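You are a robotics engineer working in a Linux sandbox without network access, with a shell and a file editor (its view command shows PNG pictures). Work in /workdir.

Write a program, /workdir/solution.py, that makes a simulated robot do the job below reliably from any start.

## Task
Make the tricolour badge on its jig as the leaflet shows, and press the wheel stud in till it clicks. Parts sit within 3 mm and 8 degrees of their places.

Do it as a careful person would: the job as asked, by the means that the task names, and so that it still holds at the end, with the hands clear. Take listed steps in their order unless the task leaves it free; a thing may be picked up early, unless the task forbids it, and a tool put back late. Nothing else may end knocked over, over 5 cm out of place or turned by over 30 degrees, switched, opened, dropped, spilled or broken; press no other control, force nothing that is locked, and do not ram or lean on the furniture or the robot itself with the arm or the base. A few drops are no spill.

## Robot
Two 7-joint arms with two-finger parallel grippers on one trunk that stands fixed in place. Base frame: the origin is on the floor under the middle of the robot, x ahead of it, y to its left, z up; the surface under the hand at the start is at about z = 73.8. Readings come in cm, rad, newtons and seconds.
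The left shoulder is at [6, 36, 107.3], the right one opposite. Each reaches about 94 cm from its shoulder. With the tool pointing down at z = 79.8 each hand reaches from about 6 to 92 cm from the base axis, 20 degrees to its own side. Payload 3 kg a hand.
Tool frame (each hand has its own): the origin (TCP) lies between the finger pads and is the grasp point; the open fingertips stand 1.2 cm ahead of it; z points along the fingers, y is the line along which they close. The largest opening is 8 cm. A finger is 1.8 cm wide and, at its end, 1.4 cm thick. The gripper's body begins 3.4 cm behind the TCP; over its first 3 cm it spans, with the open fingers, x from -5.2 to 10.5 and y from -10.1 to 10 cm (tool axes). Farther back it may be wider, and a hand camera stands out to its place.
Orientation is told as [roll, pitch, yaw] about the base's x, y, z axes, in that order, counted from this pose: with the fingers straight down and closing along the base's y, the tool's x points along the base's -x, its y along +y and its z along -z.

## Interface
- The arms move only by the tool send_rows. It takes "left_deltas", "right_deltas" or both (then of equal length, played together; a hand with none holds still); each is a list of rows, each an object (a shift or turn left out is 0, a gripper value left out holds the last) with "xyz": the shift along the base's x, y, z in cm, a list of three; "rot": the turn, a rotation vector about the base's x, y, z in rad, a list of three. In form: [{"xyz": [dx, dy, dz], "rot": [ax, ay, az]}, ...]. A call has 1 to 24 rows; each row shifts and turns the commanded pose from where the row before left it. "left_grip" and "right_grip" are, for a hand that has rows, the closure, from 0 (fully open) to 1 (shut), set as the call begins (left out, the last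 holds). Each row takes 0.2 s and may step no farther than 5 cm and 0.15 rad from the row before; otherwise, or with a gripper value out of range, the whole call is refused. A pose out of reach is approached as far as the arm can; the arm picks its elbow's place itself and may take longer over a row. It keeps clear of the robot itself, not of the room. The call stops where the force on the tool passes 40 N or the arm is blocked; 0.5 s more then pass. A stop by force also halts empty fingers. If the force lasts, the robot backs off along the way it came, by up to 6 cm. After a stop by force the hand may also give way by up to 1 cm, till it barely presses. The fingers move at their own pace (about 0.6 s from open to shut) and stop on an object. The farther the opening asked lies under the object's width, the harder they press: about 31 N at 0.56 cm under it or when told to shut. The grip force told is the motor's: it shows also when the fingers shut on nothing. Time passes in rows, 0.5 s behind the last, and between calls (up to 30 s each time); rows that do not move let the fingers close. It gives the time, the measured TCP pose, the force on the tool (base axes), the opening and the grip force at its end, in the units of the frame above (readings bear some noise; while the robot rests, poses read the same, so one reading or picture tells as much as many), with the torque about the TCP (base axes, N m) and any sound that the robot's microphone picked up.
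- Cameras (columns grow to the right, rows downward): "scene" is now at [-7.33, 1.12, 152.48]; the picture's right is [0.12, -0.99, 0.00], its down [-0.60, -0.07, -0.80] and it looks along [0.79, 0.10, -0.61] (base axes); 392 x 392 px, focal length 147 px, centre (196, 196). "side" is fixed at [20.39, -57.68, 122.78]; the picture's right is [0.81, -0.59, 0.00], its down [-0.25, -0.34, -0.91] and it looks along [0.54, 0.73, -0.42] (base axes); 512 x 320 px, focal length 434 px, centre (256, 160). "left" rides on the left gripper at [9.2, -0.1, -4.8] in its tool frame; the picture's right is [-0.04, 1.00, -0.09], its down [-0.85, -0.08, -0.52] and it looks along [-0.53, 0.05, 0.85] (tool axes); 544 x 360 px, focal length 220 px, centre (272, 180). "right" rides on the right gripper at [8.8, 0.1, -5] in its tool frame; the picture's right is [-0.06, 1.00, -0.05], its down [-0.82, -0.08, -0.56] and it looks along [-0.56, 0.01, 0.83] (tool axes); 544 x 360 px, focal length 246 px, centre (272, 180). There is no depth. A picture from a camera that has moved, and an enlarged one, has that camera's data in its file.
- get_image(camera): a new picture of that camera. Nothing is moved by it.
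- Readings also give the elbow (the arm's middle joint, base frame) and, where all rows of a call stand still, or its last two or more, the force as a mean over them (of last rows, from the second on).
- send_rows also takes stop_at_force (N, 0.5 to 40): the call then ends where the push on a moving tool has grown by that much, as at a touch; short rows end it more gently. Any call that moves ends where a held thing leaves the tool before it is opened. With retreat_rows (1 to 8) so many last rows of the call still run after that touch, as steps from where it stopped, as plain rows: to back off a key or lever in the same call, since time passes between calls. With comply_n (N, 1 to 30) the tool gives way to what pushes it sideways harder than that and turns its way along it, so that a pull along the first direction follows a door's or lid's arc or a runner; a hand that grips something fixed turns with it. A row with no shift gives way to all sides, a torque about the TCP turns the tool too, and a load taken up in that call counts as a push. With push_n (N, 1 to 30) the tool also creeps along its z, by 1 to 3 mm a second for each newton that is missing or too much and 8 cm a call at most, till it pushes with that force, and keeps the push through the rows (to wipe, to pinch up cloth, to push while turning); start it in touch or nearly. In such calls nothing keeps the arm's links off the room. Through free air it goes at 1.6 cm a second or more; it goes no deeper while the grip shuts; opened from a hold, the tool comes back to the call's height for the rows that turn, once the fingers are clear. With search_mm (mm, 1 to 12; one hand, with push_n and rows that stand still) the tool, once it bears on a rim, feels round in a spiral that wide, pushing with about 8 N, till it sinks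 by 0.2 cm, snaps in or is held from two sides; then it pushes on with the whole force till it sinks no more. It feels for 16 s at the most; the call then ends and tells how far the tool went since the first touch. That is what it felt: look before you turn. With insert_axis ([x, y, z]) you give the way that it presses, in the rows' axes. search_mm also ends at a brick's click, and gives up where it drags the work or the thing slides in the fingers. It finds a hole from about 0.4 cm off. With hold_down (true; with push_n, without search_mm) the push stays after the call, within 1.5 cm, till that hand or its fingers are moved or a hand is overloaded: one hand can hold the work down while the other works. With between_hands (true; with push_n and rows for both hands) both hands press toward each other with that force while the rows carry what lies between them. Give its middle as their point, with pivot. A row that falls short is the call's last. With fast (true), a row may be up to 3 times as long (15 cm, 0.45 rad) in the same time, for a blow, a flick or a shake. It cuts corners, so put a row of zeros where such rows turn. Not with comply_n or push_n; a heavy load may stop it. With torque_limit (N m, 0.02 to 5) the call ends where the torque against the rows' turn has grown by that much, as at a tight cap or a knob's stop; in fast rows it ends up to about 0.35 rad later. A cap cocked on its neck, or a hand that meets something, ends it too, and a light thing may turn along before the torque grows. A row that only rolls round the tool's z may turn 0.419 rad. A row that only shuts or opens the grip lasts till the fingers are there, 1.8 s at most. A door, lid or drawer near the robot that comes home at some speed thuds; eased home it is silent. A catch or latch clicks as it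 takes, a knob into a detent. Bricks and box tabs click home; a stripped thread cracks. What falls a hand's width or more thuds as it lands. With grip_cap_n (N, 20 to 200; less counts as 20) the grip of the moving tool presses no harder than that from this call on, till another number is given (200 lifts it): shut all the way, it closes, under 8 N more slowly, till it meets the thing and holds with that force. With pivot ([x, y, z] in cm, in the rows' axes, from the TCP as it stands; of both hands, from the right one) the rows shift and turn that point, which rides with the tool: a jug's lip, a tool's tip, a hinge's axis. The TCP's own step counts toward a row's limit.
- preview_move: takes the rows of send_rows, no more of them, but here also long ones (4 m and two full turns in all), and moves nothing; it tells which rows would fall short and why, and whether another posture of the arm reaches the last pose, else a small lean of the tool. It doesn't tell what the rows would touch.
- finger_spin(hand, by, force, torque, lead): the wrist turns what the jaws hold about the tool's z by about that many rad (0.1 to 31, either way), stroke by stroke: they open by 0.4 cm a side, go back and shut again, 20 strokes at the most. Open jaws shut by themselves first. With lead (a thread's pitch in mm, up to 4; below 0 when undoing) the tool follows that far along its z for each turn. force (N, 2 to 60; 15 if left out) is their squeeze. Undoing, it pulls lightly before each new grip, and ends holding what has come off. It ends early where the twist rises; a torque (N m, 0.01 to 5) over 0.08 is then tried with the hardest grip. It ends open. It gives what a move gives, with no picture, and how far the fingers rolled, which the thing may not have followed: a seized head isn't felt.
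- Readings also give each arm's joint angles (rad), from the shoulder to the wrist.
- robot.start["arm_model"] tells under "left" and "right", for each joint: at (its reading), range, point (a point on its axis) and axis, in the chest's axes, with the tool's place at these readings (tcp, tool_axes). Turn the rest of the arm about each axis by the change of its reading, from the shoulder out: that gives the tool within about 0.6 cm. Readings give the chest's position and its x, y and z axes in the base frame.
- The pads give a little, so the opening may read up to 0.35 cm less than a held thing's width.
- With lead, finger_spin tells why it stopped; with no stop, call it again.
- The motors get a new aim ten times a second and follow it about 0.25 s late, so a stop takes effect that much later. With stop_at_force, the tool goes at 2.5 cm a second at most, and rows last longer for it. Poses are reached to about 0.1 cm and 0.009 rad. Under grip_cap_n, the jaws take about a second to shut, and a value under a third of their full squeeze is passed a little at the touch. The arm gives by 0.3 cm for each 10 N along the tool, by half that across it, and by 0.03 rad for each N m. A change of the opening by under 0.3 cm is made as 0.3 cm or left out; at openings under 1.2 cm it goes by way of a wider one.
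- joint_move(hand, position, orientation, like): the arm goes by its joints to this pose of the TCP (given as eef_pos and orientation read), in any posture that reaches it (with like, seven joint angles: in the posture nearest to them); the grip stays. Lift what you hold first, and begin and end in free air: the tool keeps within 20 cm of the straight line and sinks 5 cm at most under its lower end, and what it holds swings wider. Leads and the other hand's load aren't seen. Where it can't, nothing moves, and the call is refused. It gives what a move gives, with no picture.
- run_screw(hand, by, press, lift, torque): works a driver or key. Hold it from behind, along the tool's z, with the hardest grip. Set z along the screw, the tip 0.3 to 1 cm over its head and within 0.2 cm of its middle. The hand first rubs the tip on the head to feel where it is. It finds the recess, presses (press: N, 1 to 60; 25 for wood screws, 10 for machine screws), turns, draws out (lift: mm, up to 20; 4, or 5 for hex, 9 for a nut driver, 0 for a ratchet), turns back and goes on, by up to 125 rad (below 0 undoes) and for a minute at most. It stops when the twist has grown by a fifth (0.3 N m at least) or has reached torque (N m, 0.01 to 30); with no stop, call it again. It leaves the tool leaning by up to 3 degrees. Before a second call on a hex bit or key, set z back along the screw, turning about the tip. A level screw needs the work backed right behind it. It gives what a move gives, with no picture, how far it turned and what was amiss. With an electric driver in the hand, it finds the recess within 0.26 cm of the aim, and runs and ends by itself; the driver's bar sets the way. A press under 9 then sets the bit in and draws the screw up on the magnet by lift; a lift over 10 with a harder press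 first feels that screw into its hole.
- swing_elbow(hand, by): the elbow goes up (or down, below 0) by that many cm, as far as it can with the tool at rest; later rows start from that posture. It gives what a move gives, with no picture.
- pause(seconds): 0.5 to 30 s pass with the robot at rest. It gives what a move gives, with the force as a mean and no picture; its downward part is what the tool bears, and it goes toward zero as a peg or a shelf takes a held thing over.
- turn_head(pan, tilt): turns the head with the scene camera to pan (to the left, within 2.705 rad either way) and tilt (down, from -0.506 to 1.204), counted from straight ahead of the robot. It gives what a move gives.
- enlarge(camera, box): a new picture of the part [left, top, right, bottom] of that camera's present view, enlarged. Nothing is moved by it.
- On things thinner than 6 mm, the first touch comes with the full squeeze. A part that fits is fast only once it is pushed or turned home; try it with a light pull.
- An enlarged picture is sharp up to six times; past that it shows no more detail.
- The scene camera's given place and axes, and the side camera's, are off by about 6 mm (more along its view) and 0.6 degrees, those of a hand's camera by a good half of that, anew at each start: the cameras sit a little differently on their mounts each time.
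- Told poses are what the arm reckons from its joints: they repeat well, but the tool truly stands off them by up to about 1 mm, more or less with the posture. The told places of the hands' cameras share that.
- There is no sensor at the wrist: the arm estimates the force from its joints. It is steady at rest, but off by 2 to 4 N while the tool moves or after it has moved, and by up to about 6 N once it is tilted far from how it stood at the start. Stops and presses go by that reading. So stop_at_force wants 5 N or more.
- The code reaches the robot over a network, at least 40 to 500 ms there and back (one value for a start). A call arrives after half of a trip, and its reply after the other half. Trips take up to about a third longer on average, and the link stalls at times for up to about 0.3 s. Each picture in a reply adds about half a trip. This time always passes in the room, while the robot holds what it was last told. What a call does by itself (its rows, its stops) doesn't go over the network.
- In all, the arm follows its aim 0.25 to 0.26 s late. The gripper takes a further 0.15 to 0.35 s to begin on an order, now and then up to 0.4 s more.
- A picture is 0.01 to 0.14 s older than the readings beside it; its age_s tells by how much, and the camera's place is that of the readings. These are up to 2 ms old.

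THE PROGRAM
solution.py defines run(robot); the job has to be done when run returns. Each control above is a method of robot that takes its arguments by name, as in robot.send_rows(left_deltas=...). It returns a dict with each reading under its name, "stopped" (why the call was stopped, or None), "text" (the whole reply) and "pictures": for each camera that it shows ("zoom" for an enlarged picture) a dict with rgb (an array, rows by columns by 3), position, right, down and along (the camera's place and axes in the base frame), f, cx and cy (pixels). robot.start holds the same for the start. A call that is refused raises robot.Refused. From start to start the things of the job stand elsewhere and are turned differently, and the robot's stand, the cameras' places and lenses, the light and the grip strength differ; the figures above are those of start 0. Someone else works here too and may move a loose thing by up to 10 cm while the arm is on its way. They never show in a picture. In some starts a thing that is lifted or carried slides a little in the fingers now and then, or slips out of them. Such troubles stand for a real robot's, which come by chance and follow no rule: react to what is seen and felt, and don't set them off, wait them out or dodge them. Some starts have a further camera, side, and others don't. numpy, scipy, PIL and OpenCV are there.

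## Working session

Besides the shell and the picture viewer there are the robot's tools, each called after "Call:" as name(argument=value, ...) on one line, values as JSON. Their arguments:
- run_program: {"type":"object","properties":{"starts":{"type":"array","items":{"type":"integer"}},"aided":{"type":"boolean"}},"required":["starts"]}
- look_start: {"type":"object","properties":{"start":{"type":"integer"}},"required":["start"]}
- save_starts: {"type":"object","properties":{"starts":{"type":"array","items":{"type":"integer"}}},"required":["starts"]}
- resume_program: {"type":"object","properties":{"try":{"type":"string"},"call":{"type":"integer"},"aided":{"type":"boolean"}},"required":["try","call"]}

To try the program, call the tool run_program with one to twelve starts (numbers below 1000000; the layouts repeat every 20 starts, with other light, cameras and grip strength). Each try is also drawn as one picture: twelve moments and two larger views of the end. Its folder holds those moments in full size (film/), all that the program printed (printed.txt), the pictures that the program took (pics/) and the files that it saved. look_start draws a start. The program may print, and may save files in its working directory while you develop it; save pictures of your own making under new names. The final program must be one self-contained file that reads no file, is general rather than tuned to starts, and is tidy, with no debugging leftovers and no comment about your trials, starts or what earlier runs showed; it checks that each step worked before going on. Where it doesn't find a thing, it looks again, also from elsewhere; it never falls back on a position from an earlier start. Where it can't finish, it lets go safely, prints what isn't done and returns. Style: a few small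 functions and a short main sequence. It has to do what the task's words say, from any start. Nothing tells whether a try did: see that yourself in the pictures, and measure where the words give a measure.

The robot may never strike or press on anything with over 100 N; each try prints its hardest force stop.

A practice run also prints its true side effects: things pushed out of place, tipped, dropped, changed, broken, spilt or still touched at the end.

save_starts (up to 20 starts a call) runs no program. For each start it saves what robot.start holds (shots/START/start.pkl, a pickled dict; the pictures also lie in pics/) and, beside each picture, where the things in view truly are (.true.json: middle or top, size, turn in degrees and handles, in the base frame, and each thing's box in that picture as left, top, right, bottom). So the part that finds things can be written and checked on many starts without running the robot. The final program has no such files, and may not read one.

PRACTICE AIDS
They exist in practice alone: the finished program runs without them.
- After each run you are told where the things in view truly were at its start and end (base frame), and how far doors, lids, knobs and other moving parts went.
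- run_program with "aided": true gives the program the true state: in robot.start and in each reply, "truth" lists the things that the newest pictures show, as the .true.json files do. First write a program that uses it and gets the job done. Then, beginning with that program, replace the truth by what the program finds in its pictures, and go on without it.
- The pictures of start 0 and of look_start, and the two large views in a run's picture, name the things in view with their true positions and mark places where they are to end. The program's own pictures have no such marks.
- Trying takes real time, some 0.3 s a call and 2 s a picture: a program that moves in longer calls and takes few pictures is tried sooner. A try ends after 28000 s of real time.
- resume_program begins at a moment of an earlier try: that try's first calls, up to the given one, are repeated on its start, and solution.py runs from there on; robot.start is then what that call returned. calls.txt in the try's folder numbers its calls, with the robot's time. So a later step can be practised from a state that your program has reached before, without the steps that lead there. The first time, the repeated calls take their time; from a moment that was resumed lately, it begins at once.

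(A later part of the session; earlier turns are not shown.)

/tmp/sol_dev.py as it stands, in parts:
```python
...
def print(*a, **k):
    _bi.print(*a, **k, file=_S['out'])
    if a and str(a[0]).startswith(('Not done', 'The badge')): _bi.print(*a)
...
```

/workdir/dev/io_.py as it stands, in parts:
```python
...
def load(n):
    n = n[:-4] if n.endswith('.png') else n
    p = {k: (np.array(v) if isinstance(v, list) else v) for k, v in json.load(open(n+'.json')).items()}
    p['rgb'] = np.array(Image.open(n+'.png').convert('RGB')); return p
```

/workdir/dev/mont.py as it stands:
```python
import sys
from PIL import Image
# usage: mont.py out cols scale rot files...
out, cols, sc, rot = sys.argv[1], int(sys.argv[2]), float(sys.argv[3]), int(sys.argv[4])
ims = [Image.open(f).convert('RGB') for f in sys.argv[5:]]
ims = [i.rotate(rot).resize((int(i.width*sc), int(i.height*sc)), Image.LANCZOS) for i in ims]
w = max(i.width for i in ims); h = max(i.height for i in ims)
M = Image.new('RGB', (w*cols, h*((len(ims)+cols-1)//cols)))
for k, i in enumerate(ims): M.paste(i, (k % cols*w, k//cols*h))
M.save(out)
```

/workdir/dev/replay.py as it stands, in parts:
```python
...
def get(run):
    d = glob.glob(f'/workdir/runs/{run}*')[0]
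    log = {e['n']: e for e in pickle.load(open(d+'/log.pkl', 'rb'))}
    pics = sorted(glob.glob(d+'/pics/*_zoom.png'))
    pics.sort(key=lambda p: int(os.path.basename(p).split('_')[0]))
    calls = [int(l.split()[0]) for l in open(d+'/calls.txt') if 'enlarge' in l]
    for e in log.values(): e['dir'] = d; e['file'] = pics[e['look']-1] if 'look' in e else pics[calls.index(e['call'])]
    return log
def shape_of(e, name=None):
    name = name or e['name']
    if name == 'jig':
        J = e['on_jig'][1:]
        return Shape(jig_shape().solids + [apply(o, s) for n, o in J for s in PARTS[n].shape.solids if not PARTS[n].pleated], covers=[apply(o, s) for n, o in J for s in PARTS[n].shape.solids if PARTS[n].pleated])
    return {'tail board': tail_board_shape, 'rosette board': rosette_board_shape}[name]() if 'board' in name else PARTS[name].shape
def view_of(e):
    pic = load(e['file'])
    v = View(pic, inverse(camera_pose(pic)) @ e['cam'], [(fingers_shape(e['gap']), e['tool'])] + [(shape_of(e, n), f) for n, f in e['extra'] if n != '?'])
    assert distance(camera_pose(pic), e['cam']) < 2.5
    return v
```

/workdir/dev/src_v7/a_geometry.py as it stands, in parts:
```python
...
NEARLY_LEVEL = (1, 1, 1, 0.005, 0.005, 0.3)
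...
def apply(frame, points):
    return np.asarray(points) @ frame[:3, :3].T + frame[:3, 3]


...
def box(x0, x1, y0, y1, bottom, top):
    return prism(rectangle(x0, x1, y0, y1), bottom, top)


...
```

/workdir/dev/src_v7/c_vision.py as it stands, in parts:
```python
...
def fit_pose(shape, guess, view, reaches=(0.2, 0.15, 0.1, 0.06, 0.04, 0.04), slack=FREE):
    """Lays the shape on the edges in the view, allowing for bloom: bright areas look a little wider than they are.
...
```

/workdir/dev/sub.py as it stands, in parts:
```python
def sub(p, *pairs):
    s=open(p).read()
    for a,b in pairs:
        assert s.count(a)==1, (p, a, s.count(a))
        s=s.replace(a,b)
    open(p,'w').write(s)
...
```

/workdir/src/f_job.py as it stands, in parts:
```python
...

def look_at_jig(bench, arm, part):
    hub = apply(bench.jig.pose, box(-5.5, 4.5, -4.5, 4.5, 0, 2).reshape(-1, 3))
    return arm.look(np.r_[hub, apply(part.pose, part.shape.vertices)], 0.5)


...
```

```bash
cd /workdir && python dev/mont.py /tmp/m.png 2 0.8 0 runs/029_start90/o022.jpg runs/029_start90/o024.jpg runs/029_start90/o026.jpg runs/029_start90/o047.jpg; cat src/c_vision.py
```

```text
# ---------------------------------------------------------------- pictures

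CONFIRMED, FOUND, SURE = 0.27, 0.35, 0.48  # scores of a fit
ABOUT_LEVEL = np.cos(15 * DEG)
GAMMA = 2.2
NARROW = 2.5  # pixels: a narrower face shows no crease
BLOOM = 2.0  # pixels
MAP_CELL = 0.25
FAINT = 0.3  # the likeness of a pleated part's plain side, and of what lies on another part
HUES = {"white": (1, 1, 1), "green": (1, 3, 1), "orange": (6, 3, 1)}


class View:
    """A picture, its camera, and the (shape, pose) pairs that may stand in front of things."""

    def __init__(self, picture, correction=np.eye(4), blockers=()):
        self.rgb = np.asarray(picture["rgb"], np.float32)
        self.light = cv2.GaussianBlur(self.rgb ** GAMMA, (0, 0), 0.8)
        self.camera = camera_pose(picture) @ correction
        self.eye = self.camera[:3, 3]
        self.f = picture["f"]
        self.centre = np.array([picture["cx"], picture["cy"]]) - 0.5
        self.size = np.array(self.rgb.shape[1::-1])
        self.blockers = list(blockers)

    def behind(self, blockers):
        """The same view with more in the way."""
        view = copy(self)
        view.blockers = self.blockers + blockers
        return view

    def project(self, points):
        local = (points - self.eye) @ self.camera[:3, :3]
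        return self.centre + self.f * local[..., :2] / np.maximum(local[..., 2:], 0.1)

    def scale(self, point):
        """Pixels per cm at a point."""
        return self.f / max((point - self.eye) @ self.camera[:3, 2], 0.1)

    def contains(self, pixels, margin=3):
        return ((pixels > margin) & (pixels < self.size - 1 - margin)).all(-1)


def camera_pose(picture):
    frame = pose(picture["position"])
    axes = np.array([picture["right"], picture["down"], picture["along"]]).T
    frame[:3, :3] = Rotation.from_matrix(axes).as_matrix()
    return frame


def hidden(points, triangles, eye):
    """Which points lie behind one of the triangles, seen from the eye."""
    corners = triangles - eye
    sides = np.cross(corners, np.roll(corners, 1, 1))
    volume = (sides[:, 0] * corners[:, 1]).sum(1)
    sides = (sides[abs(volume) > 1e-6] / volume[abs(volume) > 1e-6, None, None]).astype(np.float32)
    rays = (points - eye - 0.03 * unit(points - eye)).astype(np.float32)
    a, b, c = (rays @ sides[:, k].T for k in range(3))
    return ((a >= 0) & (b >= 0) & (c >= 0) & (a + b + c > 1)).any(1)


def visible_edges(shape, frame, view, most=3000):
    """Numbers of the shape's edge points that should show in the view."""
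    eye = apply(inverse(frame), view.eye)
    world = apply(frame, shape.points)
    widths = np.einsum("nkj,nj->nk", shape.faces, unit(eye - shape.points)) * view.scale(world.mean(0))
    outline, crease = widths.prod(1) < 0, shape.sharp & (abs(widths).min(1) > NARROW)
    chosen = np.flatnonzero((outline | crease) & view.contains(view.project(world)))
    chosen = chosen[chosen * 0.618034 % 1 * len(chosen) < most]
    for other, place in view.blockers + [(shape, frame)]:
        chosen = chosen[~hidden(world[chosen], apply(place, other.triangles), view.eye)]
    return chosen


def match_edges(view, points, tangents, reach):
    """Searches across each edge point, up to reach cm, for a step in colour.

    Returns the pixels found, the directions searched, how clear and parallel each step is (0 to 1),
    and how much the brightness rises there (-1 to 1).
    """
    pixels = view.project(points)
    along = unit(view.project(points + 0.01 * tangents) - pixels)
    across = along[:, ::-1] * [1, -1]
    span = max(reach * view.scale(points.mean(0)), 2.0)
    offsets = np.arange(-int(span) - 2, int(span) + 3)
    line = pixels[:, None] + offsets[:, None] * across[:, None]
    strips = np.array([cv2.remap(view.light, (line + k * along[:, None]).astype(np.float32), None,
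                                 cv2.INTER_LINEAR, borderMode=cv2.BORDER_REPLICATE) for k in (-1.5, 0, 1.5)])
    profile = strips.mean(0)
    slope, step = (np.linalg.norm(p[:, 2:] - p[:, :-2], axis=2) / 2 for p in (profile, profile ** (1 / GAMMA)))
    drift = np.linalg.norm(strips[2] ** (1 / GAMMA) - strips[0] ** (1 / GAMMA), axis=2)[:, 2:-2] / 3
    before, peak, after, step = slope[:, :-2], slope[:, 1:-1], slope[:, 2:], step[:, 1:-1]
    where = offsets[2:-2] + (after - before) / np.maximum(2 * (2 * peak - before - after), 1e-6)
    contrast = np.where((peak >= before) & (peak > after), np.maximum(step - 1.0, 0), 0)
    weight = contrast / (contrast + 1.5) * np.cos(np.arctan2(drift, step)) ** 4
    best = np.argmax(np.sqrt(contrast) * np.exp(-(offsets[2:-2] / span) ** 2), 1)
    rise = np.tanh(np.log((profile[:, 4:].max(2) + 1) / (profile[:, :-4].max(2) + 1)))
    where, weight, rise = (table[np.arange(len(best)), best] for table in (where, weight, rise))
    return pixels + np.where(weight > 0, where, span)[:, None] * across, across, weight, rise


def edge_equations(shape, frame, view, index, reach):
    """Per edge point: its misfit in cm, how that changes with the pose and with bloom, its weight, and its normal."""
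    points = shape.points[index]
    found, across, weight, rise = match_edges(view, apply(frame, points), shape.tangents[index] @ frame[:3, :3].T, reach)

    def misfit(step):
        return ((view.project(apply(nudged(frame, step), points)) - found) * across).sum(1)

    error, scale = misfit(np.zeros(6)), view.scale(apply(frame, shape.middle))
    slopes = [(misfit(step) - error) / 1e-4 for step in 1e-4 * np.eye(6)]
    return error / scale, np.stack([*slopes, -rise], 1) / scale, weight, across


def fit_pose(shape, guess, view, reaches=(0.2, 0.15, 0.1, 0.06, 0.04, 0.04), slack=FREE):
    """Lays the shape on the edges in the view, allowing for bloom: bright areas look a little wider than they are.

    Also returns a score: the share of the edges that is really there, in the direction where it is least.
    """
    x, stiffness = np.zeros(7), 1 / np.square([*slack, BLOOM])
    pixel = 1 / view.scale(apply(guess, shape.middle))
    for number, reach in enumerate(reaches):
        frame = nudged(guess, x[:6])
        if number % 3 == 0:
            index = visible_edges(shape, frame, view)
        if len(index) <= 10:
            return frame, 0.0
        error, jacobian, weight, across = edge_equations(shape, frame, view, index, reach)
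        error += jacobian[:, 6] * x[6]
        for _ in range(6):
            trust = weight / (1 + (error / max(reach / 3, pixel / 2)) ** 2) / 0.1 ** 2
            normal = jacobian.T @ (trust[:, None] * jacobian) + np.diag(stiffness)
            step = -np.linalg.solve(normal, jacobian.T @ (trust * error) + stiffness * x)
            x, error = x + step, error + jacobian @ step
    support = weight * np.exp(-(error / max(0.03, pixel)) ** 2)
    return nudged(guess, x[:6]), eigvalsh(across.T * support @ across, across.T @ across + 4 * np.eye(2))[0]


def edge_field(view, shrink):
    """Per pixel of the shrunk picture: its edge's direction as a doubled angle, sized by its clearness."""
    small = cv2.resize(np.sqrt(view.rgb + 8), None, fx=shrink, fy=shrink, interpolation=cv2.INTER_AREA)
    slope = cv2.Sobel(small, -1, 1, 0) + 1j * cv2.Sobel(small, -1, 0, 1)
    field = (slope ** 2).sum(2) / ((abs(slope) ** 2).sum(2) + 12)
    return gaussian_filter(field, 1.0).astype(np.complex64)


def rank_poses(shape, guesses, view, radius, grain):
    """Slides each guess up to radius cm across the view, in steps of grain, to where its edges agree best."""
    middle = apply(guesses[0], shape.middle)
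    shrink, steps = 1 / (grain * view.scale(middle)), int(radius / grain)
    windows = sliding_window_view(np.pad(edge_field(view, shrink), (steps, steps + 1)), (2 * steps + 1,) * 2)
    ranked = []
    for guess in guesses:
        index = visible_edges(shape, guess, view, 400)
        points = apply(guess, shape.points[index])
        pixels = view.project(points)
        along = unit(view.project(points + 0.01 * shape.tangents[index] @ guess[:3, :3].T) - pixels) @ [1, 1j]
        columns, rows = ((pixels + 0.5) * shrink).astype(int).T
        votes = np.tensordot(-np.conj(along ** 2).astype(np.complex64), windows[rows, columns], 1).real / (len(index) + 10)
        down, right = np.unravel_index(votes.argmax(), votes.shape)
        ranked.append((votes.max(), pose(view.camera[:3, :2] @ [right - steps, down - steps] * grain) @ guess))
    return [frame for _, frame in sorted(ranked, key=lambda entry: -entry[0])]


def best_pose(shape, guesses, view, radius, depth, slack=FREE):
    """The best fit, and its score, from guesses that may be off by radius across and by depth along the view."""
    middle = apply(guesses[0], shape.middle)
    ray, grain = unit(middle - view.eye), min(shape.radius / 45, 3.5 / view.scale(middle))
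    fits = []
    for guess in rank_poses(shape, guesses, view, radius, grain)[:24]:
        deeper = [pose(k * ray) @ guess for k in depth * np.array([0, -1, -2 / 3, -1 / 3, 1 / 3, 2 / 3, 1])]
        start = rank_poses(shape, deeper, view, 5 * grain, grain)[0]
        fits.append(fit_pose(shape, start, view, np.geomspace(3 * grain, 0.04, 6), slack))
    starts = [frame for frame, _ in sorted(fits, key=score_of)[-3:]]
    starts += [pose(0.3 * ray) @ starts[-1], pose(-0.3 * ray) @ starts[-1], guesses[0]]
    return max((fit_pose(shape, start, view, slack=slack) for start in starts), key=score_of)


def follow(shape, guess, view, radius, *groups, slack=FREE, lying=True):
    """The shape's pose near the guess, turned like it or like an attitude from the groups; None if it isn't there.

    What is lying counts as level unless a tilt fits the picture clearly better. A weaker fit will do
    for a shape that is just where it was expected.
    """
    frame, score = best_pose(shape, [guess], view, radius, radius, slack)
    for attitudes in groups:
        if score < SURE:
            guesses = [pose(apply(guess, shape.middle)) @ attitude @ pose(-shape.middle) for attitude in attitudes]
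            frame, score = max((frame, score), best_pose(shape, guesses, view, radius, 1.3 * radius, slack), key=score_of)
    if lying and frame[2, 2] > ABOUT_LEVEL:
        flat, flat_score = fit_pose(shape, levelled(shape, frame), view, slack=LEVEL)
        if flat_score > 0.93 * score:
            frame, score = flat, max(score, flat_score)
    leeway = 0.6 if shape.radius > 10 else 0.3 if radius <= 1 else 0.0
    return frame if score > (CONFIRMED if distance(frame, guess) < leeway else FOUND) else None


def levelled(shape, frame):
    return pose(apply(frame, shape.middle), (0, 0, np.arctan2(frame[1, 0], frame[0, 0]))) @ pose(-shape.middle)


def score_of(fit):
    return fit[1]


def likeness(rgb, look):
    """How much each pixel has that look, from 0 to 1; rgb is counted in multiples of the table's colour."""
    def ramp(value, low, high):
        return np.clip((value - low) / (high - low), 0, 1)

    r, g, b = np.moveaxis(rgb + 0.02, 2, 0)
    grey = ramp((rgb.min(2) + 0.02) / (rgb.max(2) + 0.02), 0.66, 0.8)
    ripple = abs(np.log(g) - gaussian_filter(np.log(g), 1.5))
    ripple = ramp(gaussian_filter(np.minimum(ripple, 0.12), 1.5), 0.015, 0.07)
    white, orange = grey * ramp(g, 1.0, 1.7), ramp(r / g, 1.45, 1.75) * ramp(r, 0.8, 1.6)
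    return {"green": ramp(g / np.maximum(r, b), 1.2, 1.6),
            "navy": ramp(b / np.maximum(r, g), 1.15, 1.55),
            "teal": ramp(b / r, 1.3, 1.8),
            "walnut": ramp(r / g, 1.35, 1.55) * ramp(g, 1.2, 0.8),
            "wood": ramp(r / b, 1.2, 1.45) * ramp(r / g, 1.65, 1.45),
            "black": grey * ramp(g, 1.0, 0.55),
            "white": white,
            "orange": orange,
            "white pleats": np.maximum(grey * ripple * ramp(g, 0.4, 0.7), FAINT * white),
            "orange pleats": np.maximum(ramp(r / g, 1.5, 2.0) * ripple, FAINT * orange)}[look]


def paint(canvas, triangles, values):
    """Fills triangles, given in pixels, so that the highest value stays on top."""
    for k in np.argsort(values):
        cv2.fillConvexPoly(canvas, np.clip(16 * triangles[k], -1e6, 1e6).astype(np.int32), float(values[k]), shift=4)
    return canvas


def silhouette(view, bodies):
    """The pixels that the (shape, pose) pairs cover, as ones."""
    canvas = np.zeros(view.rgb.shape[:2], np.float32)
    for shape, frame in bodies:
        paint(canvas, view.project(apply(frame, shape.triangles)), np.ones(len(shape.triangles)))
    return canvas


def has_its_hue(thing, frame, view):
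    """Tells a part from its look-alikes of other colours."""
    inside = silhouette(view, [(thing.shape, frame)]) > silhouette(view, view.blockers)
    hue, seen = thing.look.split()[0], unit(view.rgb[inside]).sum(0)
    if hue == "navy":
        return likeness(view.rgb, hue)[inside].sum() > 0.2 * inside.sum()
    return hue not in HUES or hue == max(HUES, key=lambda name: unit(HUES[name]) @ seen)


def from_above(view, others, z):
    """Lays the view on the height z: the places, their colours against the table's, and which are in sight."""
    places = np.dstack(np.meshgrid(np.arange(25, 105, MAP_CELL), np.arange(-75, 75, MAP_CELL), z))
    pixels = view.project(places).astype(np.float32)
    sight = (1 - silhouette(view, view.blockers)) * np.maximum(1 - silhouette(view, others), FAINT)
    rgb = cv2.remap(view.rgb, pixels, None, cv2.INTER_LINEAR, borderMode=cv2.BORDER_REPLICATE)
    sight = cv2.remap(cv2.erode(sight, np.ones((5, 5))), pixels, None, cv2.INTER_NEAREST)
    by_wood = gaussian_filter((rgb[..., 0] > 1.4 * rgb[..., 2]) * sight, 3 / MAP_CELL) > 0.1
    bare = by_wood & (sight > FAINT) & (rgb.min(2) > 0.77 * rgb.max(2))
    table = np.percentile(rgb[bare] if bare.sum() > 500 else view.rgb.reshape(-1, 3), 45, axis=0)
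    return places, rgb / (table + 1), sight


def propose(thing, view, others, table, least):
    """Rough poses, the likeliest first, where a patch has the thing's look and outline."""
    places, rgb, sight = from_above(view, others, table + thing.level)
    like, scores = likeness(rgb, thing.look) * sight, []
    rim = int(max(thing.shape.radius / 4, 1) / MAP_CELL)
    half = int(thing.shape.radius / MAP_CELL) + rim + 1
    outlines = [turn @ pose(-thing.shape.middle) for turn in thing.outlines]
    for outline in outlines:
        corners = apply(outline, thing.shape.triangles)[..., :2] / MAP_CELL + half
        inside = paint(np.zeros((2 * half + 1,) * 2, np.float32), corners, np.ones(len(corners)))
        around = cv2.dilate(inside, np.ones((3, 3)), iterations=rim) - inside
        scores.append(cv2.filter2D(like, -1, inside / inside.sum() - around / around.sum(), borderType=cv2.BORDER_CONSTANT))
    best, which = np.max(scores, 0), np.argmax(scores, 0)
    while best.max() > least:
        column, row = cv2.minMaxLoc(best)[3]
        yield pose(places[row, column]) @ outlines[which[row, column]]
        cv2.circle(best, (column, row), half - rim + 2, 0, -1)
```

View /tmp/m.png

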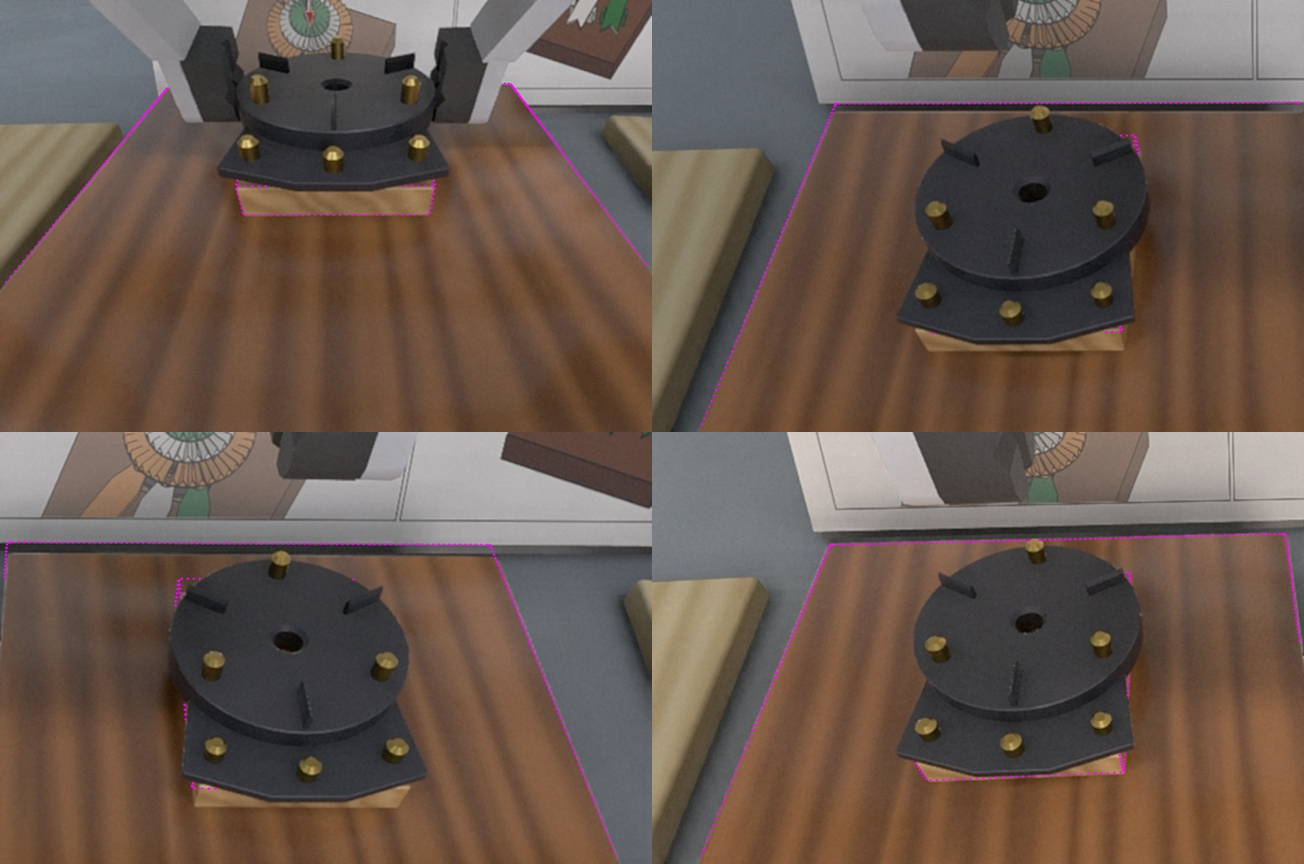

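```bash
cd /workdir && cat > /tmp/t.py <<'EOF'
exec(open('/workdir/dev/offline.py').read())
L=get('029_start90')
good=L[22]['T']
for n in (24,26,36,38,47,49):
    e=L[n]; v=view_of(e); sh=shape_of(e)
    f,s=fit_pose(sh,good,v,slack=NEARLY_LEVEL)
    print(n,e['scores'],e['T'][:3,3],'|',round(s,3),f[:3,3])
# how often does a jig fit jump by >0.35 in check_jig
import collections
for d in sorted(glob.glob('runs/027*')+glob.glob('runs/029*')):
    log=pickle.load(open(d+'/log.pkl','rb'))
    js=[(e['n'],len(e['on_jig'])-1,np.round((e['T']-e['guess'])[:3,3],1).tolist(),round(max(e['scores']),2)) for e in log if e['name']=='jig' and 'check_jig' in e['who'] and np.hypot(*(e['T']-e['guess'])[:2,3])>0.42]
    print(d[5:],js)
EOF
python /tmp/t.py 2>&1 | sed 's/np.float64//g' | cut -c1-330
```

```text
24 [(0.6080240557517033)] [74.06  9.05 76.91] | 0.572 [73.46  8.87 77.07]
26 [(0.6171335094875392)] [73.83  8.89 77.16] | 0.7 [73.34  8.85 77.17]
36 [(0.6066207470237068)] [74.13  9.13 76.83] | 0.574 [73.44  8.85 77.1 ]
38 [(0.6326891602733892)] [73.82  8.9  77.12] | 0.696 [73.34  8.87 77.13]
47 [(0.6252419142525512)] [73.26  8.96 76.99] | 0.274 [73.57  8.93 77.07]
49 [(0.6125926484789093)] [73.87  8.88 77.1 ] | 0.694 [73.36  8.87 77.15]
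027_start50 []
027_start60 []
027_start61 []
027_start62 []
027_start63 []
027_start64 []
027_start65 []
027_start66 []
027_start67 []
027_start68 []
027_start69 []
027_start70 []
029_start71 []
029_start72 [(134, 8, [0.1, -0.4, 0.0], (0.54))]
029_start73 []
029_start74 []
029_start75 []
029_start76 []
029_start77 []
029_start78 []
029_start79 []
029_start90 [(24, 0, [0.7, 0.2, -0.2], (0.61)), (36, 0, [0.8, 0.4, -0.3], (0.61)), (41, 0, [-0.5, -0.0, -0.1], (0.61)), (49, 0, [0.6, -0.1, 0.1], (0.61)), (54, 1, [-0.5, -0.0, 0.0], (0.55))]
```

```bash
cd /workdir && cat > /tmp/e.py <<'EOF'
exec(open('/workdir/dev/sub.py').read())
sub('src/f_job.py',
('''def look_at_jig(bench, arm, part):
    hub = apply(bench.jig.pose, box(-5.5, 4.5, -4.5, 4.5, 0, 2).reshape(-1, 3))
''','''def look_at_jig(bench, arm, part):
    """A view of the part and the jig's hub. A bare jig has few marks there, so a free hand takes in its rests too."""
    hub = apply(bench.jig.pose, box(-5.5 if bench.joined or arm.load else -12, 4.5, -4.5, 4.5, 0, 2).reshape(-1, 3))
'''))
EOF
python /tmp/e.py; ./build.sh dev
```

```text
(no output)
```

Call:
run_program(starts=[74,71,90,94])

```text
start 74: the program ran to its end; ended at 767 s after 451 calls; force stops 0; side effects: none; picture: runs/030_start74/film.png
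truly, at the start (base frame, cm): badge back middle [74.0, 10.6, 75.0], turned 91.0 degrees; badge tail middle [60.8, 12.7, 75.4], turned 71.0 degrees; badge tail middle [62.1, 22.0, 75.4], turned -115.0 degrees; badge tail middle [62.1, 17.0, 75.4], turned -99.0 degrees; pleated fan middle [58.0, -20.4, 75.6], turned -73.0 degrees; pleated fan middle [64.5, -18.3, 75.6], turned -73.0 degrees; pleated fan middle [71.0, -16.3, 75.6], turned -73.0 degrees; large rosette middle [55.4, -27.5, 74.6], turned 68.0 degrees; small rosette middle [69.6, -29.3, 75.1], turned 158.0 degrees; wheel stud middle [53.7, -20.4, 75.5], turned -162.0 degrees; tail board middle [65.9, 17.0, 74.3], turned -94.0 degrees; badge jig middle [66.9, -1.0, 75.6], turned -91.0 degrees; rosette board middle [66.1, -22.9, 75.3], turned -73.0 degrees; badge leaflet middle [92.1, -5.4, 86.7], turned -88.0 degrees; white t-shirt middle [71.4, -57.2, 77.3], its own corners (two of the hem, then the upper outer ends) [[71.4, -51.0, 74.0], [71.8, -57.3, 74.0], [61.9, -61.0, 73.9], [79.2, -52.4, 73.9]], the middle of its top edge [71.0, -66.3, 74.2], 19% lying open
truly, at the end (base frame, cm): badge back middle [71.5, -1.0, 77.3], turned -91.0 degrees; badge tail middle [64.6, 2.1, 77.3], turned -104.0 degrees; badge tail middle [64.0, -1.0, 77.3], turned -90.0 degrees; badge tail middle [64.6, -4.0, 77.3], turned -76.0 degrees; pleated fan middle [70.9, 1.1, 78.0], turned 29.0 degrees; pleated fan middle [74.5, -1.0, 78.0], turned -92.0 degrees; pleated fan middle [70.9, -3.1, 78.0], turned 151.0 degrees; large rosette middle [72.1, -1.0, 78.4], turned 65.0 degrees; small rosette middle [72.1, -1.0, 79.1], turned 160.0 degrees; wheel stud middle [72.1, -1.1, 78.9], turned -144.0 degrees; rosette board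 middle [66.1, -22.9, 75.3], turned -72.0 degrees; white t-shirt middle [71.4, -57.2, 77.3], its own corners (two of the hem, then the upper outer ends) [[71.4, -51.0, 74.0], [71.8, -57.3, 74.0], [61.9, -61.0, 73.9], [79.2, -52.4, 73.9]], the middle of its top edge [71.0, -66.3, 74.2], 19% lying open
The badge is made and its stud has clicked in.

start 71: the program ran to its end; ended at 677 s after 420 calls; force stops 0; side effects: none; picture: runs/030_start71/film.png
truly, at the start (base frame, cm): badge back middle [82.8, 26.5, 74.4], turned 174.0 degrees; badge tail middle [65.6, 19.8, 75.1], turned 84.0 degrees; badge tail middle [65.3, 24.6, 75.1], turned -92.0 degrees; badge tail middle [65.2, 29.6, 75.1], turned -107.0 degrees; pleated fan middle [62.4, -8.3, 75.3], turned -69.0 degrees; pleated fan middle [69.2, -8.1, 75.3], turned -63.0 degrees; pleated fan middle [76.0, -8.0, 75.3], turned -89.0 degrees; large rosette middle [57.4, -23.5, 73.9], turned 167.0 degrees; small rosette middle [73.5, -18.6, 74.8], turned -45.0 degrees; wheel stud middle [79.3, -15.2, 75.3], turned -14.0 degrees; tail board middle [70.0, 24.7, 74.1], turned -88.0 degrees; badge jig middle [68.4, 5.7, 75.3], turned -94.0 degrees; rosette board middle [69.4, -12.9, 75.0], turned -89.0 degrees; badge leaflet middle [97.1, 10.9, 86.4], turned -98.0 degrees; white t-shirt middle [69.8, -50.6, 77.0], its own corners (two of the hem, then the upper outer ends) [[70.2, -44.4, 73.7], [70.2, -50.8, 73.7], [60.1, -53.9, 73.7], [77.9, -46.3, 73.7]], the middle of its top edge [68.8, -59.6, 73.9], 19% lying open
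truly, at the end (base frame, cm): badge back middle [73.0, 5.4, 77.0], turned -93.0 degrees; badge tail middle [66.2, 8.9, 77.1], turned -108.0 degrees; badge tail middle [65.5, 5.9, 77.1], turned -94.0 degrees; badge tail middle [66.0, 2.9, 77.1], turned -81.0 degrees; pleated fan middle [76.0, 5.2, 77.7], turned -94.0 degrees; pleated fan middle [72.5, 7.5, 77.7], turned 28.0 degrees; pleated fan middle [72.3, 3.4, 77.7], turned 146.0 degrees; large rosette middle [73.6, 5.4, 78.1], turned 164.0 degrees; small rosette middle [73.6, 5.3, 78.8], turned -46.0 degrees; wheel stud middle [73.6, 5.4, 78.6], turned 86.0 degrees; white t-shirt middle [69.8, -50.6, 77.0], its own corners (two of the hem, then the upper outer ends) [[70.2, -44.4, 73.7], [70.2, -50.8, 73.7], [60.1, -53.9, 73.7], [77.9, -46.3, 73.7]], the middle of its top edge [68.8, -59.6, 73.9], 19% lying open; laundry tray middle [69.2, -50.5, 75.9], turned -94.0 degrees
The badge is made and its stud has clicked in.

start 90: the program ran to its end; ended at 763 s after 401 calls; force stops 1, the hardest at 40 N; side effects: none; picture: runs/030_start90/film.png
truly, at the start (base frame, cm): badge back middle [79.0, 28.2, 74.9], turned -103.0 degrees; badge tail middle [62.9, 20.5, 75.4], turned -82.0 degrees; badge tail middle [62.4, 29.5, 75.1], turned -65.0 degrees; badge tail middle [62.6, 25.6, 75.4], turned 110.0 degrees; pleated fan middle [61.8, -6.6, 75.6], turned -94.0 degrees; pleated fan middle [68.6, -7.1, 75.6], turned -94.0 degrees; pleated fan middle [75.3, -7.3, 75.6], turned -47.0 degrees; large rosette middle [58.1, -18.8, 75.0], turned 17.0 degrees; small rosette middle [66.9, -14.5, 75.0], turned 177.0 degrees; wheel stud middle [78.1, -20.8, 75.6], turned 32.0 degrees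; rosette board middle [68.4, -11.9, 75.3], turned -94.0 degrees; tail board middle [67.0, 25.6, 74.4], turned -85.0 degrees; badge jig middle [68.1, 8.7, 75.6], turned -88.0 degrees; badge leaflet middle [91.3, -2.4, 86.8], turned -88.0 degrees
truly, at the end (base frame, cm): badge back middle [72.6, 8.8, 77.3], turned -88.0 degrees; badge tail middle [65.7, 11.6, 77.4], turned -103.0 degrees; badge tail middle [65.2, 8.5, 77.4], turned -88.0 degrees; badge tail middle [65.9, 5.5, 77.4], turned 105.0 degrees; pleated fan middle [72.2, 6.7, 78.0], turned 153.0 degrees; pleated fan middle [71.9, 10.8, 78.0], turned 31.0 degrees; pleated fan middle [75.7, 8.9, 78.0], turned -87.0 degrees; large rosette middle [73.3, 8.8, 78.5], turned 16.0 degrees; small rosette middle [73.3, 8.8, 79.2], turned 177.0 degrees; wheel stud middle [73.3, 8.8, 78.9], turned -97.0 degrees; tail board middle [63.4, 30.9, 74.4], turned -58.0 degrees; white t-shirt middle [75.4, -47.2, 77.4], its own corners (two of the hem, then the upper outer ends) [[75.1, -41.0, 74.0], [75.8, -47.3, 74.0], [66.1, -51.5, 74.0], [82.9, -42.0, 74.0]], the middle of its top edge [75.4, -56.3, 74.2], 19% lying open
The badge is made and its stud has clicked in.

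start 94: the program ran to its end; ended at 1118 s after 565 calls; force stops 0; side effects: none; picture: runs/030_start94/film.png
truly, at the start (base frame, cm): badge back middle [74.0, 10.6, 75.1], turned 91.0 degrees; badge tail middle [60.8, 12.7, 75.5], turned 71.0 degrees; badge tail middle [62.1, 22.0, 75.5], turned -115.0 degrees; badge tail middle [62.1, 17.0, 75.5], turned -99.0 degrees; pleated fan middle [58.0, -20.4, 75.7], turned -73.0 degrees; pleated fan middle [64.5, -18.3, 75.7], turned -73.0 degrees; pleated fan middle [71.0, -16.3, 75.7], turned -73.0 degrees; large rosette middle [55.4, -27.5, 74.7], turned 68.0 degrees; small rosette middle [69.6, -29.3, 75.1], turned 158.0 degrees; wheel stud middle [53.7, -20.4, 75.6], turned -162.0 degrees; tail board middle [65.9, 17.0, 74.4], turned -94.0 degrees; badge jig middle [66.9, -1.0, 75.7], turned -91.0 degrees; rosette board middle [66.1, -22.9, 75.4], turned -73.0 degrees; white t-shirt middle [71.4, -57.2, 77.4], its own corners (two of the hem, then the upper outer ends) [[71.4, -51.0, 74.0], [71.8, -57.3, 74.0], [61.9, -61.0, 74.0], [79.2, -52.4, 74.0]], the middle of its top edge [71.0, -66.3, 74.2], 19% lying open; laundry tray middle [70.8, -57.1, 76.3], turned -91.0 degrees
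truly, at the end (base frame, cm): badge back middle [71.4, -1.0, 77.3], turned -91.0 degrees; badge tail middle [64.6, 2.0, 77.4], turned -104.0 degrees; badge tail middle [63.9, -1.0, 77.4], turned -89.0 degrees; badge tail middle [64.5, -4.1, 77.4], turned -75.0 degrees; pleated fan middle [70.8, -3.0, 78.1], turned 151.0 degrees; pleated fan middle [71.0, 1.1, 78.1], turned 31.0 degrees; pleated fan middle [74.5, -1.0, 78.1], turned -90.0 degrees; large rosette middle [72.1, -1.0, 78.5], turned 64.0 degrees; small rosette middle [72.1, -1.0, 79.2], turned 153.0 degrees; wheel stud middle [72.1, -1.0, 78.9], turned 108.0 degrees; rosette board middle [66.1, -22.9, 75.4], turned -73.0 degrees; white t-shirt middle [71.4, -57.2, 77.4], its own corners (two of the hem, then the upper outer ends) [[71.4, -51.0, 74.0], [71.8, -57.3, 74.0], [61.9, -61.0, 74.0], [79.2, -52.4, 74.0]], the middle of its top edge [71.0, -66.3, 74.2], 19% lying open
The badge is made and its stud has clicked in.
```

```bash
cd /workdir && python dev/brief.py 030_start90 | cut -c1-330; python dev/brief.py 030_start94 | cut -c1-240;  python dev/brief.py 030_start7 'stud|NONE|NOTSEAT|!! [^D]|i\(.*i\(|Error|PRESS F|DRAG|OVERT|limit' | cut -c1-240; grep -n "tail board" runs/030_start90/log.txt | cut -c1-170
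```

```text
== 030_start90
 cal0.38 cal0.38 #1:0.57
[41] back left c1.50 #16:0.58 #21:0.43 i(-.04,-.01,.04|0,1|j.64) #25:0.41 S(.04,.00|0,1|j.6) OK
PLAN none green tail
[67] green tail left c6.20 #27:0.58 [76]the force on the tool passed its limit at 40 N (th !! the fingers didn't get it #28:0.55 #29NONE(tail board 0.21) #30:0.61 #31:0.56
[89] green tail left c6.23 #32:0.65 #33:0.62
[112] green tail left c0.17 #34:0.69 i(.07,-.05,.34|4,0|j.63) i(.10,-.00,.33|4,0|j.64) i(-.11,-.05,.17|6,-0|j.58) S(.09,.04|0,-0|j.47) OK
[152] white tail left c0.68 #53:0.64 i(.03,-.04,.14|6,0|j.5) S(.05,.13|0,-0|j.44) OK
[178] orange tail left c0.17 #64:0.53 i(-.02,.01,.14|6,-0|j.49) S(.10,-.01|0,-1|j.43) OK S(.04,.03|0,-1|j.49) OK S(.03,.12|1,0|j.48) OK
[212] fan left c0.71 #83:0.65 i(.02,-.02,.13|1,0|j.47) S(.07,.03|0,0|j.48) OK
[238] fan left c1.14 #94:0.63 i(.01,.05,-.03|0,-0|j.55) S(.04,-.03|0,-0|j.51) OK
[264] fan left c2.59 #105:0.63 #106:0.44 #110:0.43 i(-.00,-.21,.01|0,-0|j.49) S(.14,-.01|0,0|j.52) OK S(.07,.00|0,0|j.52) OK S(.04,-.03|0,-0|j.51) OK
[298] large rosette left c0.46 #124:0.63 i(-.03,.03,.02|0,-0|j.56) S(.11,-.01|0,-0|j.56) OK
[324] small rosette left c1.00 #135:0.61 #139:0.41 #142:0.43 i(-.21,-.04,.12|0,0|j.51h.52) #148:0.44 S(.08,.01|0,-1|j.54h.52) OK
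[353] wheel stud right c6.93 #151:0.7 #156:0.4 S(.08,.16|0,0|j.47h.38) OK [397]F [-3.5, 4.0, 15.5]['heard: snap'] PRESS True
The badge is made and its stud has clicked in.
real 764 cpu 113
== 030_start94
 cal0.42 cal0.41 #1:0.65
PLAN none back
[42] back left c4.46 #17:0.56 #18:0.46
[64] back right c0.36 #19:0.6 i(-.04,.00,.14|0,-0|j.68) S(.01,-.02|0,-0|j.6) OK
[91] green tail left c2.08 #30:0.73 i(.05,-.01,.19|6,0|j.59) S(.11,.02|0,-0|j.49) OK
[118] white tail left c0.11 #41:0.71 i(-.02,-.03,.08|6,-0|j.42) S(.06,.12|0,0|j.43) OK
[145] orange tail right c0.80 #52:0.77 i(.00,.00,.14|6,-0|j.52) S(.06,.01|0,0|j.49) OK S(.07,-.00|0,0|j.55) OK S(.06,.11|0,0|j.57) OK
[180] fan right c0.73 #71:0.67 i(-.02,.07,.15|0,0|j.52) S(.07,.00|0,0|j.5) OK
[207] fan right c0.92 #82:0.68 [217]the held thing left the tool; the commanded pose i !! the held thing left the tool; the comman #83:0.49 #84:0.59 #85:0.46
[230] fan right c1.16 #86:0.68 i(-.02,-.00,.06|1,0|j.55) S(.04,-.01|0,0|j.5) OK
PLAN none fan #97:0.74 pv
[260] OVERTURN wheel stud right c2.90 #98:0.76 !! the fingers met something #99:0.46 #100:0.59 #101:0.47
PLAN none fan #102:0.74
[296] OVERTURN wheel stud right c3.15 #103:0.76 jm #104:0.66
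[322] fan right c0.93 #105:0.66 [333]the held thing left the tool; the commanded pose i !! the held thing left the tool; the comman #106:0.51 jm #107:0.54 #108NONE(fan 0.07) #109NONE(fan 0.22) #110:0.63
[359] fan left c6.47 #111:0.62 i(.00,-.03,-.00|0,0|j.48) S(.07,.01|0,-0|j.47) OK #122:0.39 #124:0.42 S(.04,-.01|0,-0|j.45) OK #126:0.44 S(.04,-.03|0,-0|j.46) OK
[395] large rosette right c0.32 #130:0.68 i(.00,-.00,.06|0,-0|j.52) S(.07,.01|0,0|j.51) OK
[421] small rosette right c0.31 #141:0.64 #148:0.42 i(-.08,-.08,.14|0,0|j.6h.48) S(.02,.00|0,0|j.5h.55) OK jm
[451] wheel stud left c2.45 #157:0.65 [462]the held thing left the tool; the commanded pose i !! the held thing left the tool; the comman #158:0.59 #159:0.55 #160NONE(wheel stud 0.29) #161:0.66
PLAN none wheel stud
[479] OVERTURN wheel stud right c1.69 #162NONE(wheel stud 0.06) !! it isn't where it was #163:0.57 #164:0.55 #165NONE(wheel stud 0.11) #166:0.68
[497] OVERTURN wheel stud right c1.73 #167:0.68 #168NONE(wheel stud 0.28) #169:0.68
[520] wheel stud right c2.61 #170:0.67 #172NONE(small rosette 0.32) i(.11,-.01,2.09|1,0|j.62h.34) #183:0.42 S(.06,.16|0,0|j.57h.39) OK [561]F [-4.4, -4.3, 14.4]['heard: snap'] PRESS True
The badge is made and its stud has clicked in.
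real 1035 cpu 257
== 030_start71
PLAN none wheel stud
[350] wheel stud right c7.71 #140:0.73 jm #141:0.67
[374] wheel stud right c2.68 #142:0.59 S(.08,.13|0,0|j.48h.34) OK [416]F [-0.7, 1.9, 13.1]['heard: snap'] PRESS True
The badge is made and its stud has clicked in.
== 030_start74
[234] OVERTURN wheel stud right c2.89 #92:0.75 !! the fingers met something #93:0.5 #94:0.55 #95:0.47
[271] OVERTURN wheel stud right c3.15 #97:0.79 jm #98:0.51
[387] wheel stud left c1.96 #145:0.77 !! it isn't where it was #146:0.57 #147:0.54 #148:0.68
[404] wheel stud left c3.37 #149:0.69 #154:0.44 #157:0.44 S(.01,.16|0,-0|j.5h.39) OK [447]F [-9.4, -5.5, 23.2]['heard: snap'] PRESS True
The badge is made and its stud has clicked in.
17:  #011 run/survey tail board: [0.47 0.47] [67.35 25.51 73.13] tilt 0.1 yaw 4.1 d [ 0.35  0.01 -0.44]
73:  #029 look_afresh/find tail board: [0.05 0.21] NONE [65.99 26.5  73.4 ] tilt 0.0 yaw 31.6 d [-1.36  0.99 -0.18]
74:  #030 look_afresh/find tail board: [0.61] [63.39 30.68 73.4 ] tilt 0.0 yaw 31.8 d [ 0.14 -0.07 -0.18]
```

```bash
cd /workdir && sed -n '58,90p' runs/030_start90/log.txt | cut -c1-260; awk '/PLAN \[234/,/PLAN \[30/' runs/030_start74/log.txt | head -40 | cut -c1-220; python dev/mont.py /tmp/m.png 3 0.55 0 runs/030_start90/o011.jpg runs/030_start90/o027.jpg runs/030_start90/o030.jpg runs/030_start90/o032.jpg runs/030_start74/o092.jpg runs/030_start74/o097.jpg; grep -n "^7[0-9] " runs/030_start90/calls.txt | cut -c1-200
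```

```text
     back [ 0.   -0.03 -0.03] tilt 0.2 yaw 0.7
TRI back [-0.03 -0.02  0.  ] [0.13 0.04 0.76]
SEAT back True [ 0. -0.  0.] [-0.    0.    0.67]
PLAN none green tail
PLAN [67] green tail left cost 6.20 grip [0.17 0.08 1.03] w 1.2 c 5.50 pick [58.18 23.73 76.09 -0.14  0.1   0.78] place [50.58  4.27 74.89  0.17 -0.02 -1.66] real 105
     [69] t=128.2 left 1 rows {'grip_cap_n': 20, 'left_grip': 0.725} -> [58.17 23.73 81.08] F [0.0, 1.7, -1.0] gap 2.42  
  #027 lay_aside/pick green tail: [0.58] [58.29 23.98 75.38] tilt 0.0 yaw -160.1 d [-0.06  0.13  0.32]
     [72] t=133.7 left 12 rows {'stop_at_force': 8} -> [58.15 23.86 77.1 ] F [-0.2, -0.2, -0.8] gap 2.11  
     feel error [ 0.01  0.01 -0.01  0.06 -0.06 -0.01]
     touch [0.9, 0.8, -0.1] [0.   0.01 0.03]
     [76] t=141.0 left 1 rows {'grip_cap_n': 20, 'left_grip': 1.0} -> [58.18 23.84 76.48] F [0.1, 0.7, -0.4] gap 0.27 STOP stopped in row 1 (left hand): the force on the tool passed its limit at 40 N (the readings are from after the  
green tail: the fingers didn't get it
     [77] t=146.9 left 1 rows {'grip_cap_n': 20, 'left_grip': 0.89125} -> [58.2  23.84 76.5 ] F [-1.6, 0.3, -0.7] gap 0.43  
  #028 look_afresh/find jig: [0.55] [73.4   8.72 77.08] tilt 0.1 yaw 1.8 d [ 0.03 -0.16 -0.05]
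TABLE 73.58 -> 73.58
  #029 look_afresh/find tail board: [0.05 0.21] NONE [65.99 26.5  73.4 ] tilt 0.0 yaw 31.6 d [-1.36  0.99 -0.18]
  #030 look_afresh/find tail board: [0.61] [63.39 30.68 73.4 ] tilt 0.0 yaw 31.8 d [ 0.14 -0.07 -0.18]
  #031 look_afresh/find green tail: [0.56] [59.05 23.87 74.41] tilt 0.0 yaw -137.1 d [ 2.97 -1.24 -0.95]
PLAN none green tail
PLAN [89] green tail left cost 6.23 grip [-9.    0.    1.05] w 2.0 c 3.30 pick [65.63 29.99 75.48  0.   -0.    0.75] place [46.09 -3.72 74.91  0.   -0.   -2.09] real 140
     [91] t=170.3 left 1 rows {'grip_cap_n': 20, 'left_grip': 0.625} -> [65.57 30.09 80.48] F [0.2, 1.8, -0.5] gap 2.96  
  #032 lay_aside/pick green tail: [0.65] [58.99 24.05 74.47] tilt 0.0 yaw -137.1 d [-0.04  0.19  0.04]
     [93] t=172.7 left 1 rows {'grip_cap_n': 20, 'left_grip': 0.675} -> [65.57 30.09 80.48] F [0.1, 1.5, -0.7] gap 2.57  
     [95] t=177.4 left 12 rows {'stop_at_force': 8} -> [65.62 30.12 76.17] F [-0.8, 2.1, 0.5] gap 2.57  
     feel error [ 0.03 -0.05 -0.05  0.32 -0.09  0.33]
     touch [0.8, -0.3, 4.3] [-0.03 -0.02  0.17]
     [99] t=184.1 left 1 rows {'grip_cap_n': 20, 'left_grip': 1.0} -> [65.61 30.16 75.68] F [3.2, 3.0, 2.9] gap 1.91  
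     [103] t=195.0 left 7 rows {'stop_at_force': 8} -> [46.08 -3.65 75.8 ] F [-1.2, 1.2, 0.2] gap 1.91  
     feel error [-0.05  0.01  0.04  0.22 -0.06  0.15]
     touch [2.5, 1.2, 0.4] [0.04 0.01 0.02]
     [107] t=202.0 left 1 rows {'grip_cap_n': 20, 'left_grip': 0.68625} -> [46.11 -3.7  75.09] F [2.8, 1.1, 0.5] gap 2.5  
  #033 lay_aside/find green tail: [0.62] [50.58  4.02 73.62] tilt 0.0 yaw 59.9 d [-0.02 -0.08 -0.22]
PLAN [112] green tail left cost 0.17 grip [-5.7   0.    1.05] w 2.0 c 0.00 pick [47.74 -0.91 74.63 -0.   -0.    1.05] place [65.18  5.21 79.02 -0.03  0.1   0.27] real 177
PLAN [234] OVERTURN wheel stud right cost 2.89 grip [-0.82 -0.22 -2.35] w 0.58 c 2.25 pick [ 52.28 -21.32  76.21   0.44  -0.68   3.35] place [45.41  0.09 75.58  0.04 -0.81  2.82] real 307
     [237] t=362.3 right 1 rows {'grip_cap_n': 20, 'right_grip': 0.8025} -> [ 50.86 -21.3   84.53] F [0.1, 0.5, 2.9] gap 1.69  
  #092 lay_aside/pick wheel stud: [0.75] [ 54.59 -20.39  75.5 ] tilt 89.9 yaw -68.0 d [ 0.16 -0.    0.14]
     [240] t=364.5 right 24 rows {'stop_at_force': 8} -> [ 51.03 -21.29  84.43] F [-0.4, -0.9, 2.2] gap 1.69  
     feel error [ -1.27   0.04   7.42  14.59  20.24 -24.8 ]
     touch [-0.7, -0.9, 2.5] [ 0.98 -1.32  3.23]
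fan: the fingers met something
     [256] t=433.2 right 1 rows {'grip_cap_n': 20, 'right_grip': 0.71375} -> [ 53.37 -22.73  79.54] F [0.4, 0.7, 2.5] gap 2.29  
  #093 look_afresh/find jig: [0.5] [71.87 -1.15 76.82] tilt 0.2 yaw -0.9 d [-0.16 -0.04  0.02]
TABLE 73.44 -> 73.44
  #094 look_afresh/find rosette board: [0.55] [ 65.9  -22.89  73.2 ] tilt 0.2 yaw 17.4 d [-0.01  0.01 -0.24]
  #095 look_afresh/find fan: [0.47 0.47 0.47 0.26] [ 55.61 -21.06  74.95] tilt 0.0 yaw 17.2 d [ 0.03  0.01 -0.12]
PLAN none fan
  #096 make_room/find wheel stud: [0.74] [ 54.45 -20.39  75.32] tilt 89.4v yaw 114.3 d [-0.13  0.02 -0.19]
PLAN [271] OVERTURN wheel stud right cost 3.15 grip [-0.82  0.22 -2.35] w 0.58 c 2.25 pick [ 52.15 -20.9   76.16   0.05  -0.81   3.57] place [45.34  0.52 75.59 -0.36 -0.72  3.04] real 391
     [274] t=482.6 right 1 rows {'grip_cap_n': 20, 'right_grip': 0.8025} -> [ 52.09 -20.96  81.22] F [-1.1, 0.5, 1.8] gap 1.49  
  #097 lay_aside/pick wheel stud: [0.79] [ 54.63 -20.39  75.5 ] tilt 89.9v yaw 119.4 d [ 0.18 -0.    0.18]
     [277] t=486.9 right 12 rows {'stop_at_force': 8} -> [ 52.17 -20.78  77.14] F [-0.8, 1.4, 1.7] gap 1.49  
     feel error [-0.11 -0.04  0.14  0.03  0.22 -0.01]
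     touch [-1.2, 1.2, 1.5] [-0.02 -0.    0.08]
     [281] t=493.0 right 1 rows {'grip_cap_n': 20, 'right_grip': 1.0} -> [ 52.31 -20.92  76.4 ] F [-1.3, 1.2, 1.6] gap 0.48  
     [284] t=499.7 right 8 rows {'stop_at_force': 8} -> [45.35  0.52 76.3 ] F [-1.0, 0.0, 2.0] gap 0.48  
     feel error [ 0.02 -0.05 -0.07 -0.23 -0.04  0.18]
     touch [-0.5, -1.1, 2.2] [-0.01  0.06 -0.01]
     [288] t=505.0 right 1 rows {'grip_cap_n': 20, 'right_grip': 0.865} -> [45.31  0.57 75.72] F [-1.6, 0.1, 4.0] gap 1.1  
     joint_move 517.7 [-0.038, -0.515, -0.054, 2.576, -0.03, 1.082, -0.072] None
  #098 lay_aside/find wheel stud: [0.51] [46.46  0.15 75.46] tilt 72.6 yaw -38.5 d [-1.11  0.28  0.73]
PLAN [296] fan left cost 1.04 grip [2.46 0.   1.32] w 2.96 c 0.24 pick [ 57.96 -20.34  76.27   0.     0.    -1.27] place [70.68  1.01 79.03 -0.    0.    0.51] real 423
     [298] t=525.2 left 1 rows {'grip_cap_n': 20, 'left_grip': 0.505} -> [ 57.93 -20.28  81.33] F [-0.4, -0.3, 0.8] gap 4.01  
  #099 move_part/pick fan: [0.65] [ 55.65 -21.19  75.23] tilt 0.0 yaw 17.2 d [ 0.05 -0.13  0.27]
     [301] t=529.5 left 12 rows {'stop_at_force': 8} -> [ 57.99 -20.44  77.22] F [-0.3, 2.0, 0.9] gap 4.01  
     feel error [-0.01  0.03 -0.03  0.    0.    0.06]
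     touch [0.1, 0.2, 0.4] [0.02 0.07 0.07]
     [305] t=535.2 left 1 rows {'grip_cap_n': 20, 'left_grip': 1.0} -> [ 58.06 -20.43  76.6 ] F [-0.2, -1.4, 0.0] gap 2.92  
  #100 insert/check_hold fan: [0.49] [71.84 -0.99 80.27] tilt 0.2 yaw 119.4 d [-0.04  0.08  0.02]
  #101 check_hold/check_jig jig: [0.48] [72.02 -1.04 76.94] tilt 0.0 yaw -0.8 d [ 0.15  0.11 -0.  ]
     rel [-0.18  0.05  2.63] [-0.18 -0.14  0.2 ] 
  #102 line_up/check_hold fan: [0.49] [72.06 -1.04 78.82] tilt 0.2 yaw 119.5 d [0.03 0.03 0.01]
  #103 check_hold/check_jig jig: [0.49] [72.02 -1.08 76.95] tilt 0.2 yaw -0.9 d [-0.   -0.04  0.01]
     rel [0.03 0.05 1.19] [-0.1   0.29  0.3 ] 
70:70 128.6 s enlarge
71:71 130.3 s send_rows
72:72 133.7 s send_rows
73:73 135.4 s send_rows
74:74 137.3 s send_rows
75:75 138.8 s send_rows
76:76 141.0 s send_rows
77:77 146.9 s send_rows
78:78 149.4 s send_rows
79:79 152.4 s send_rows
```

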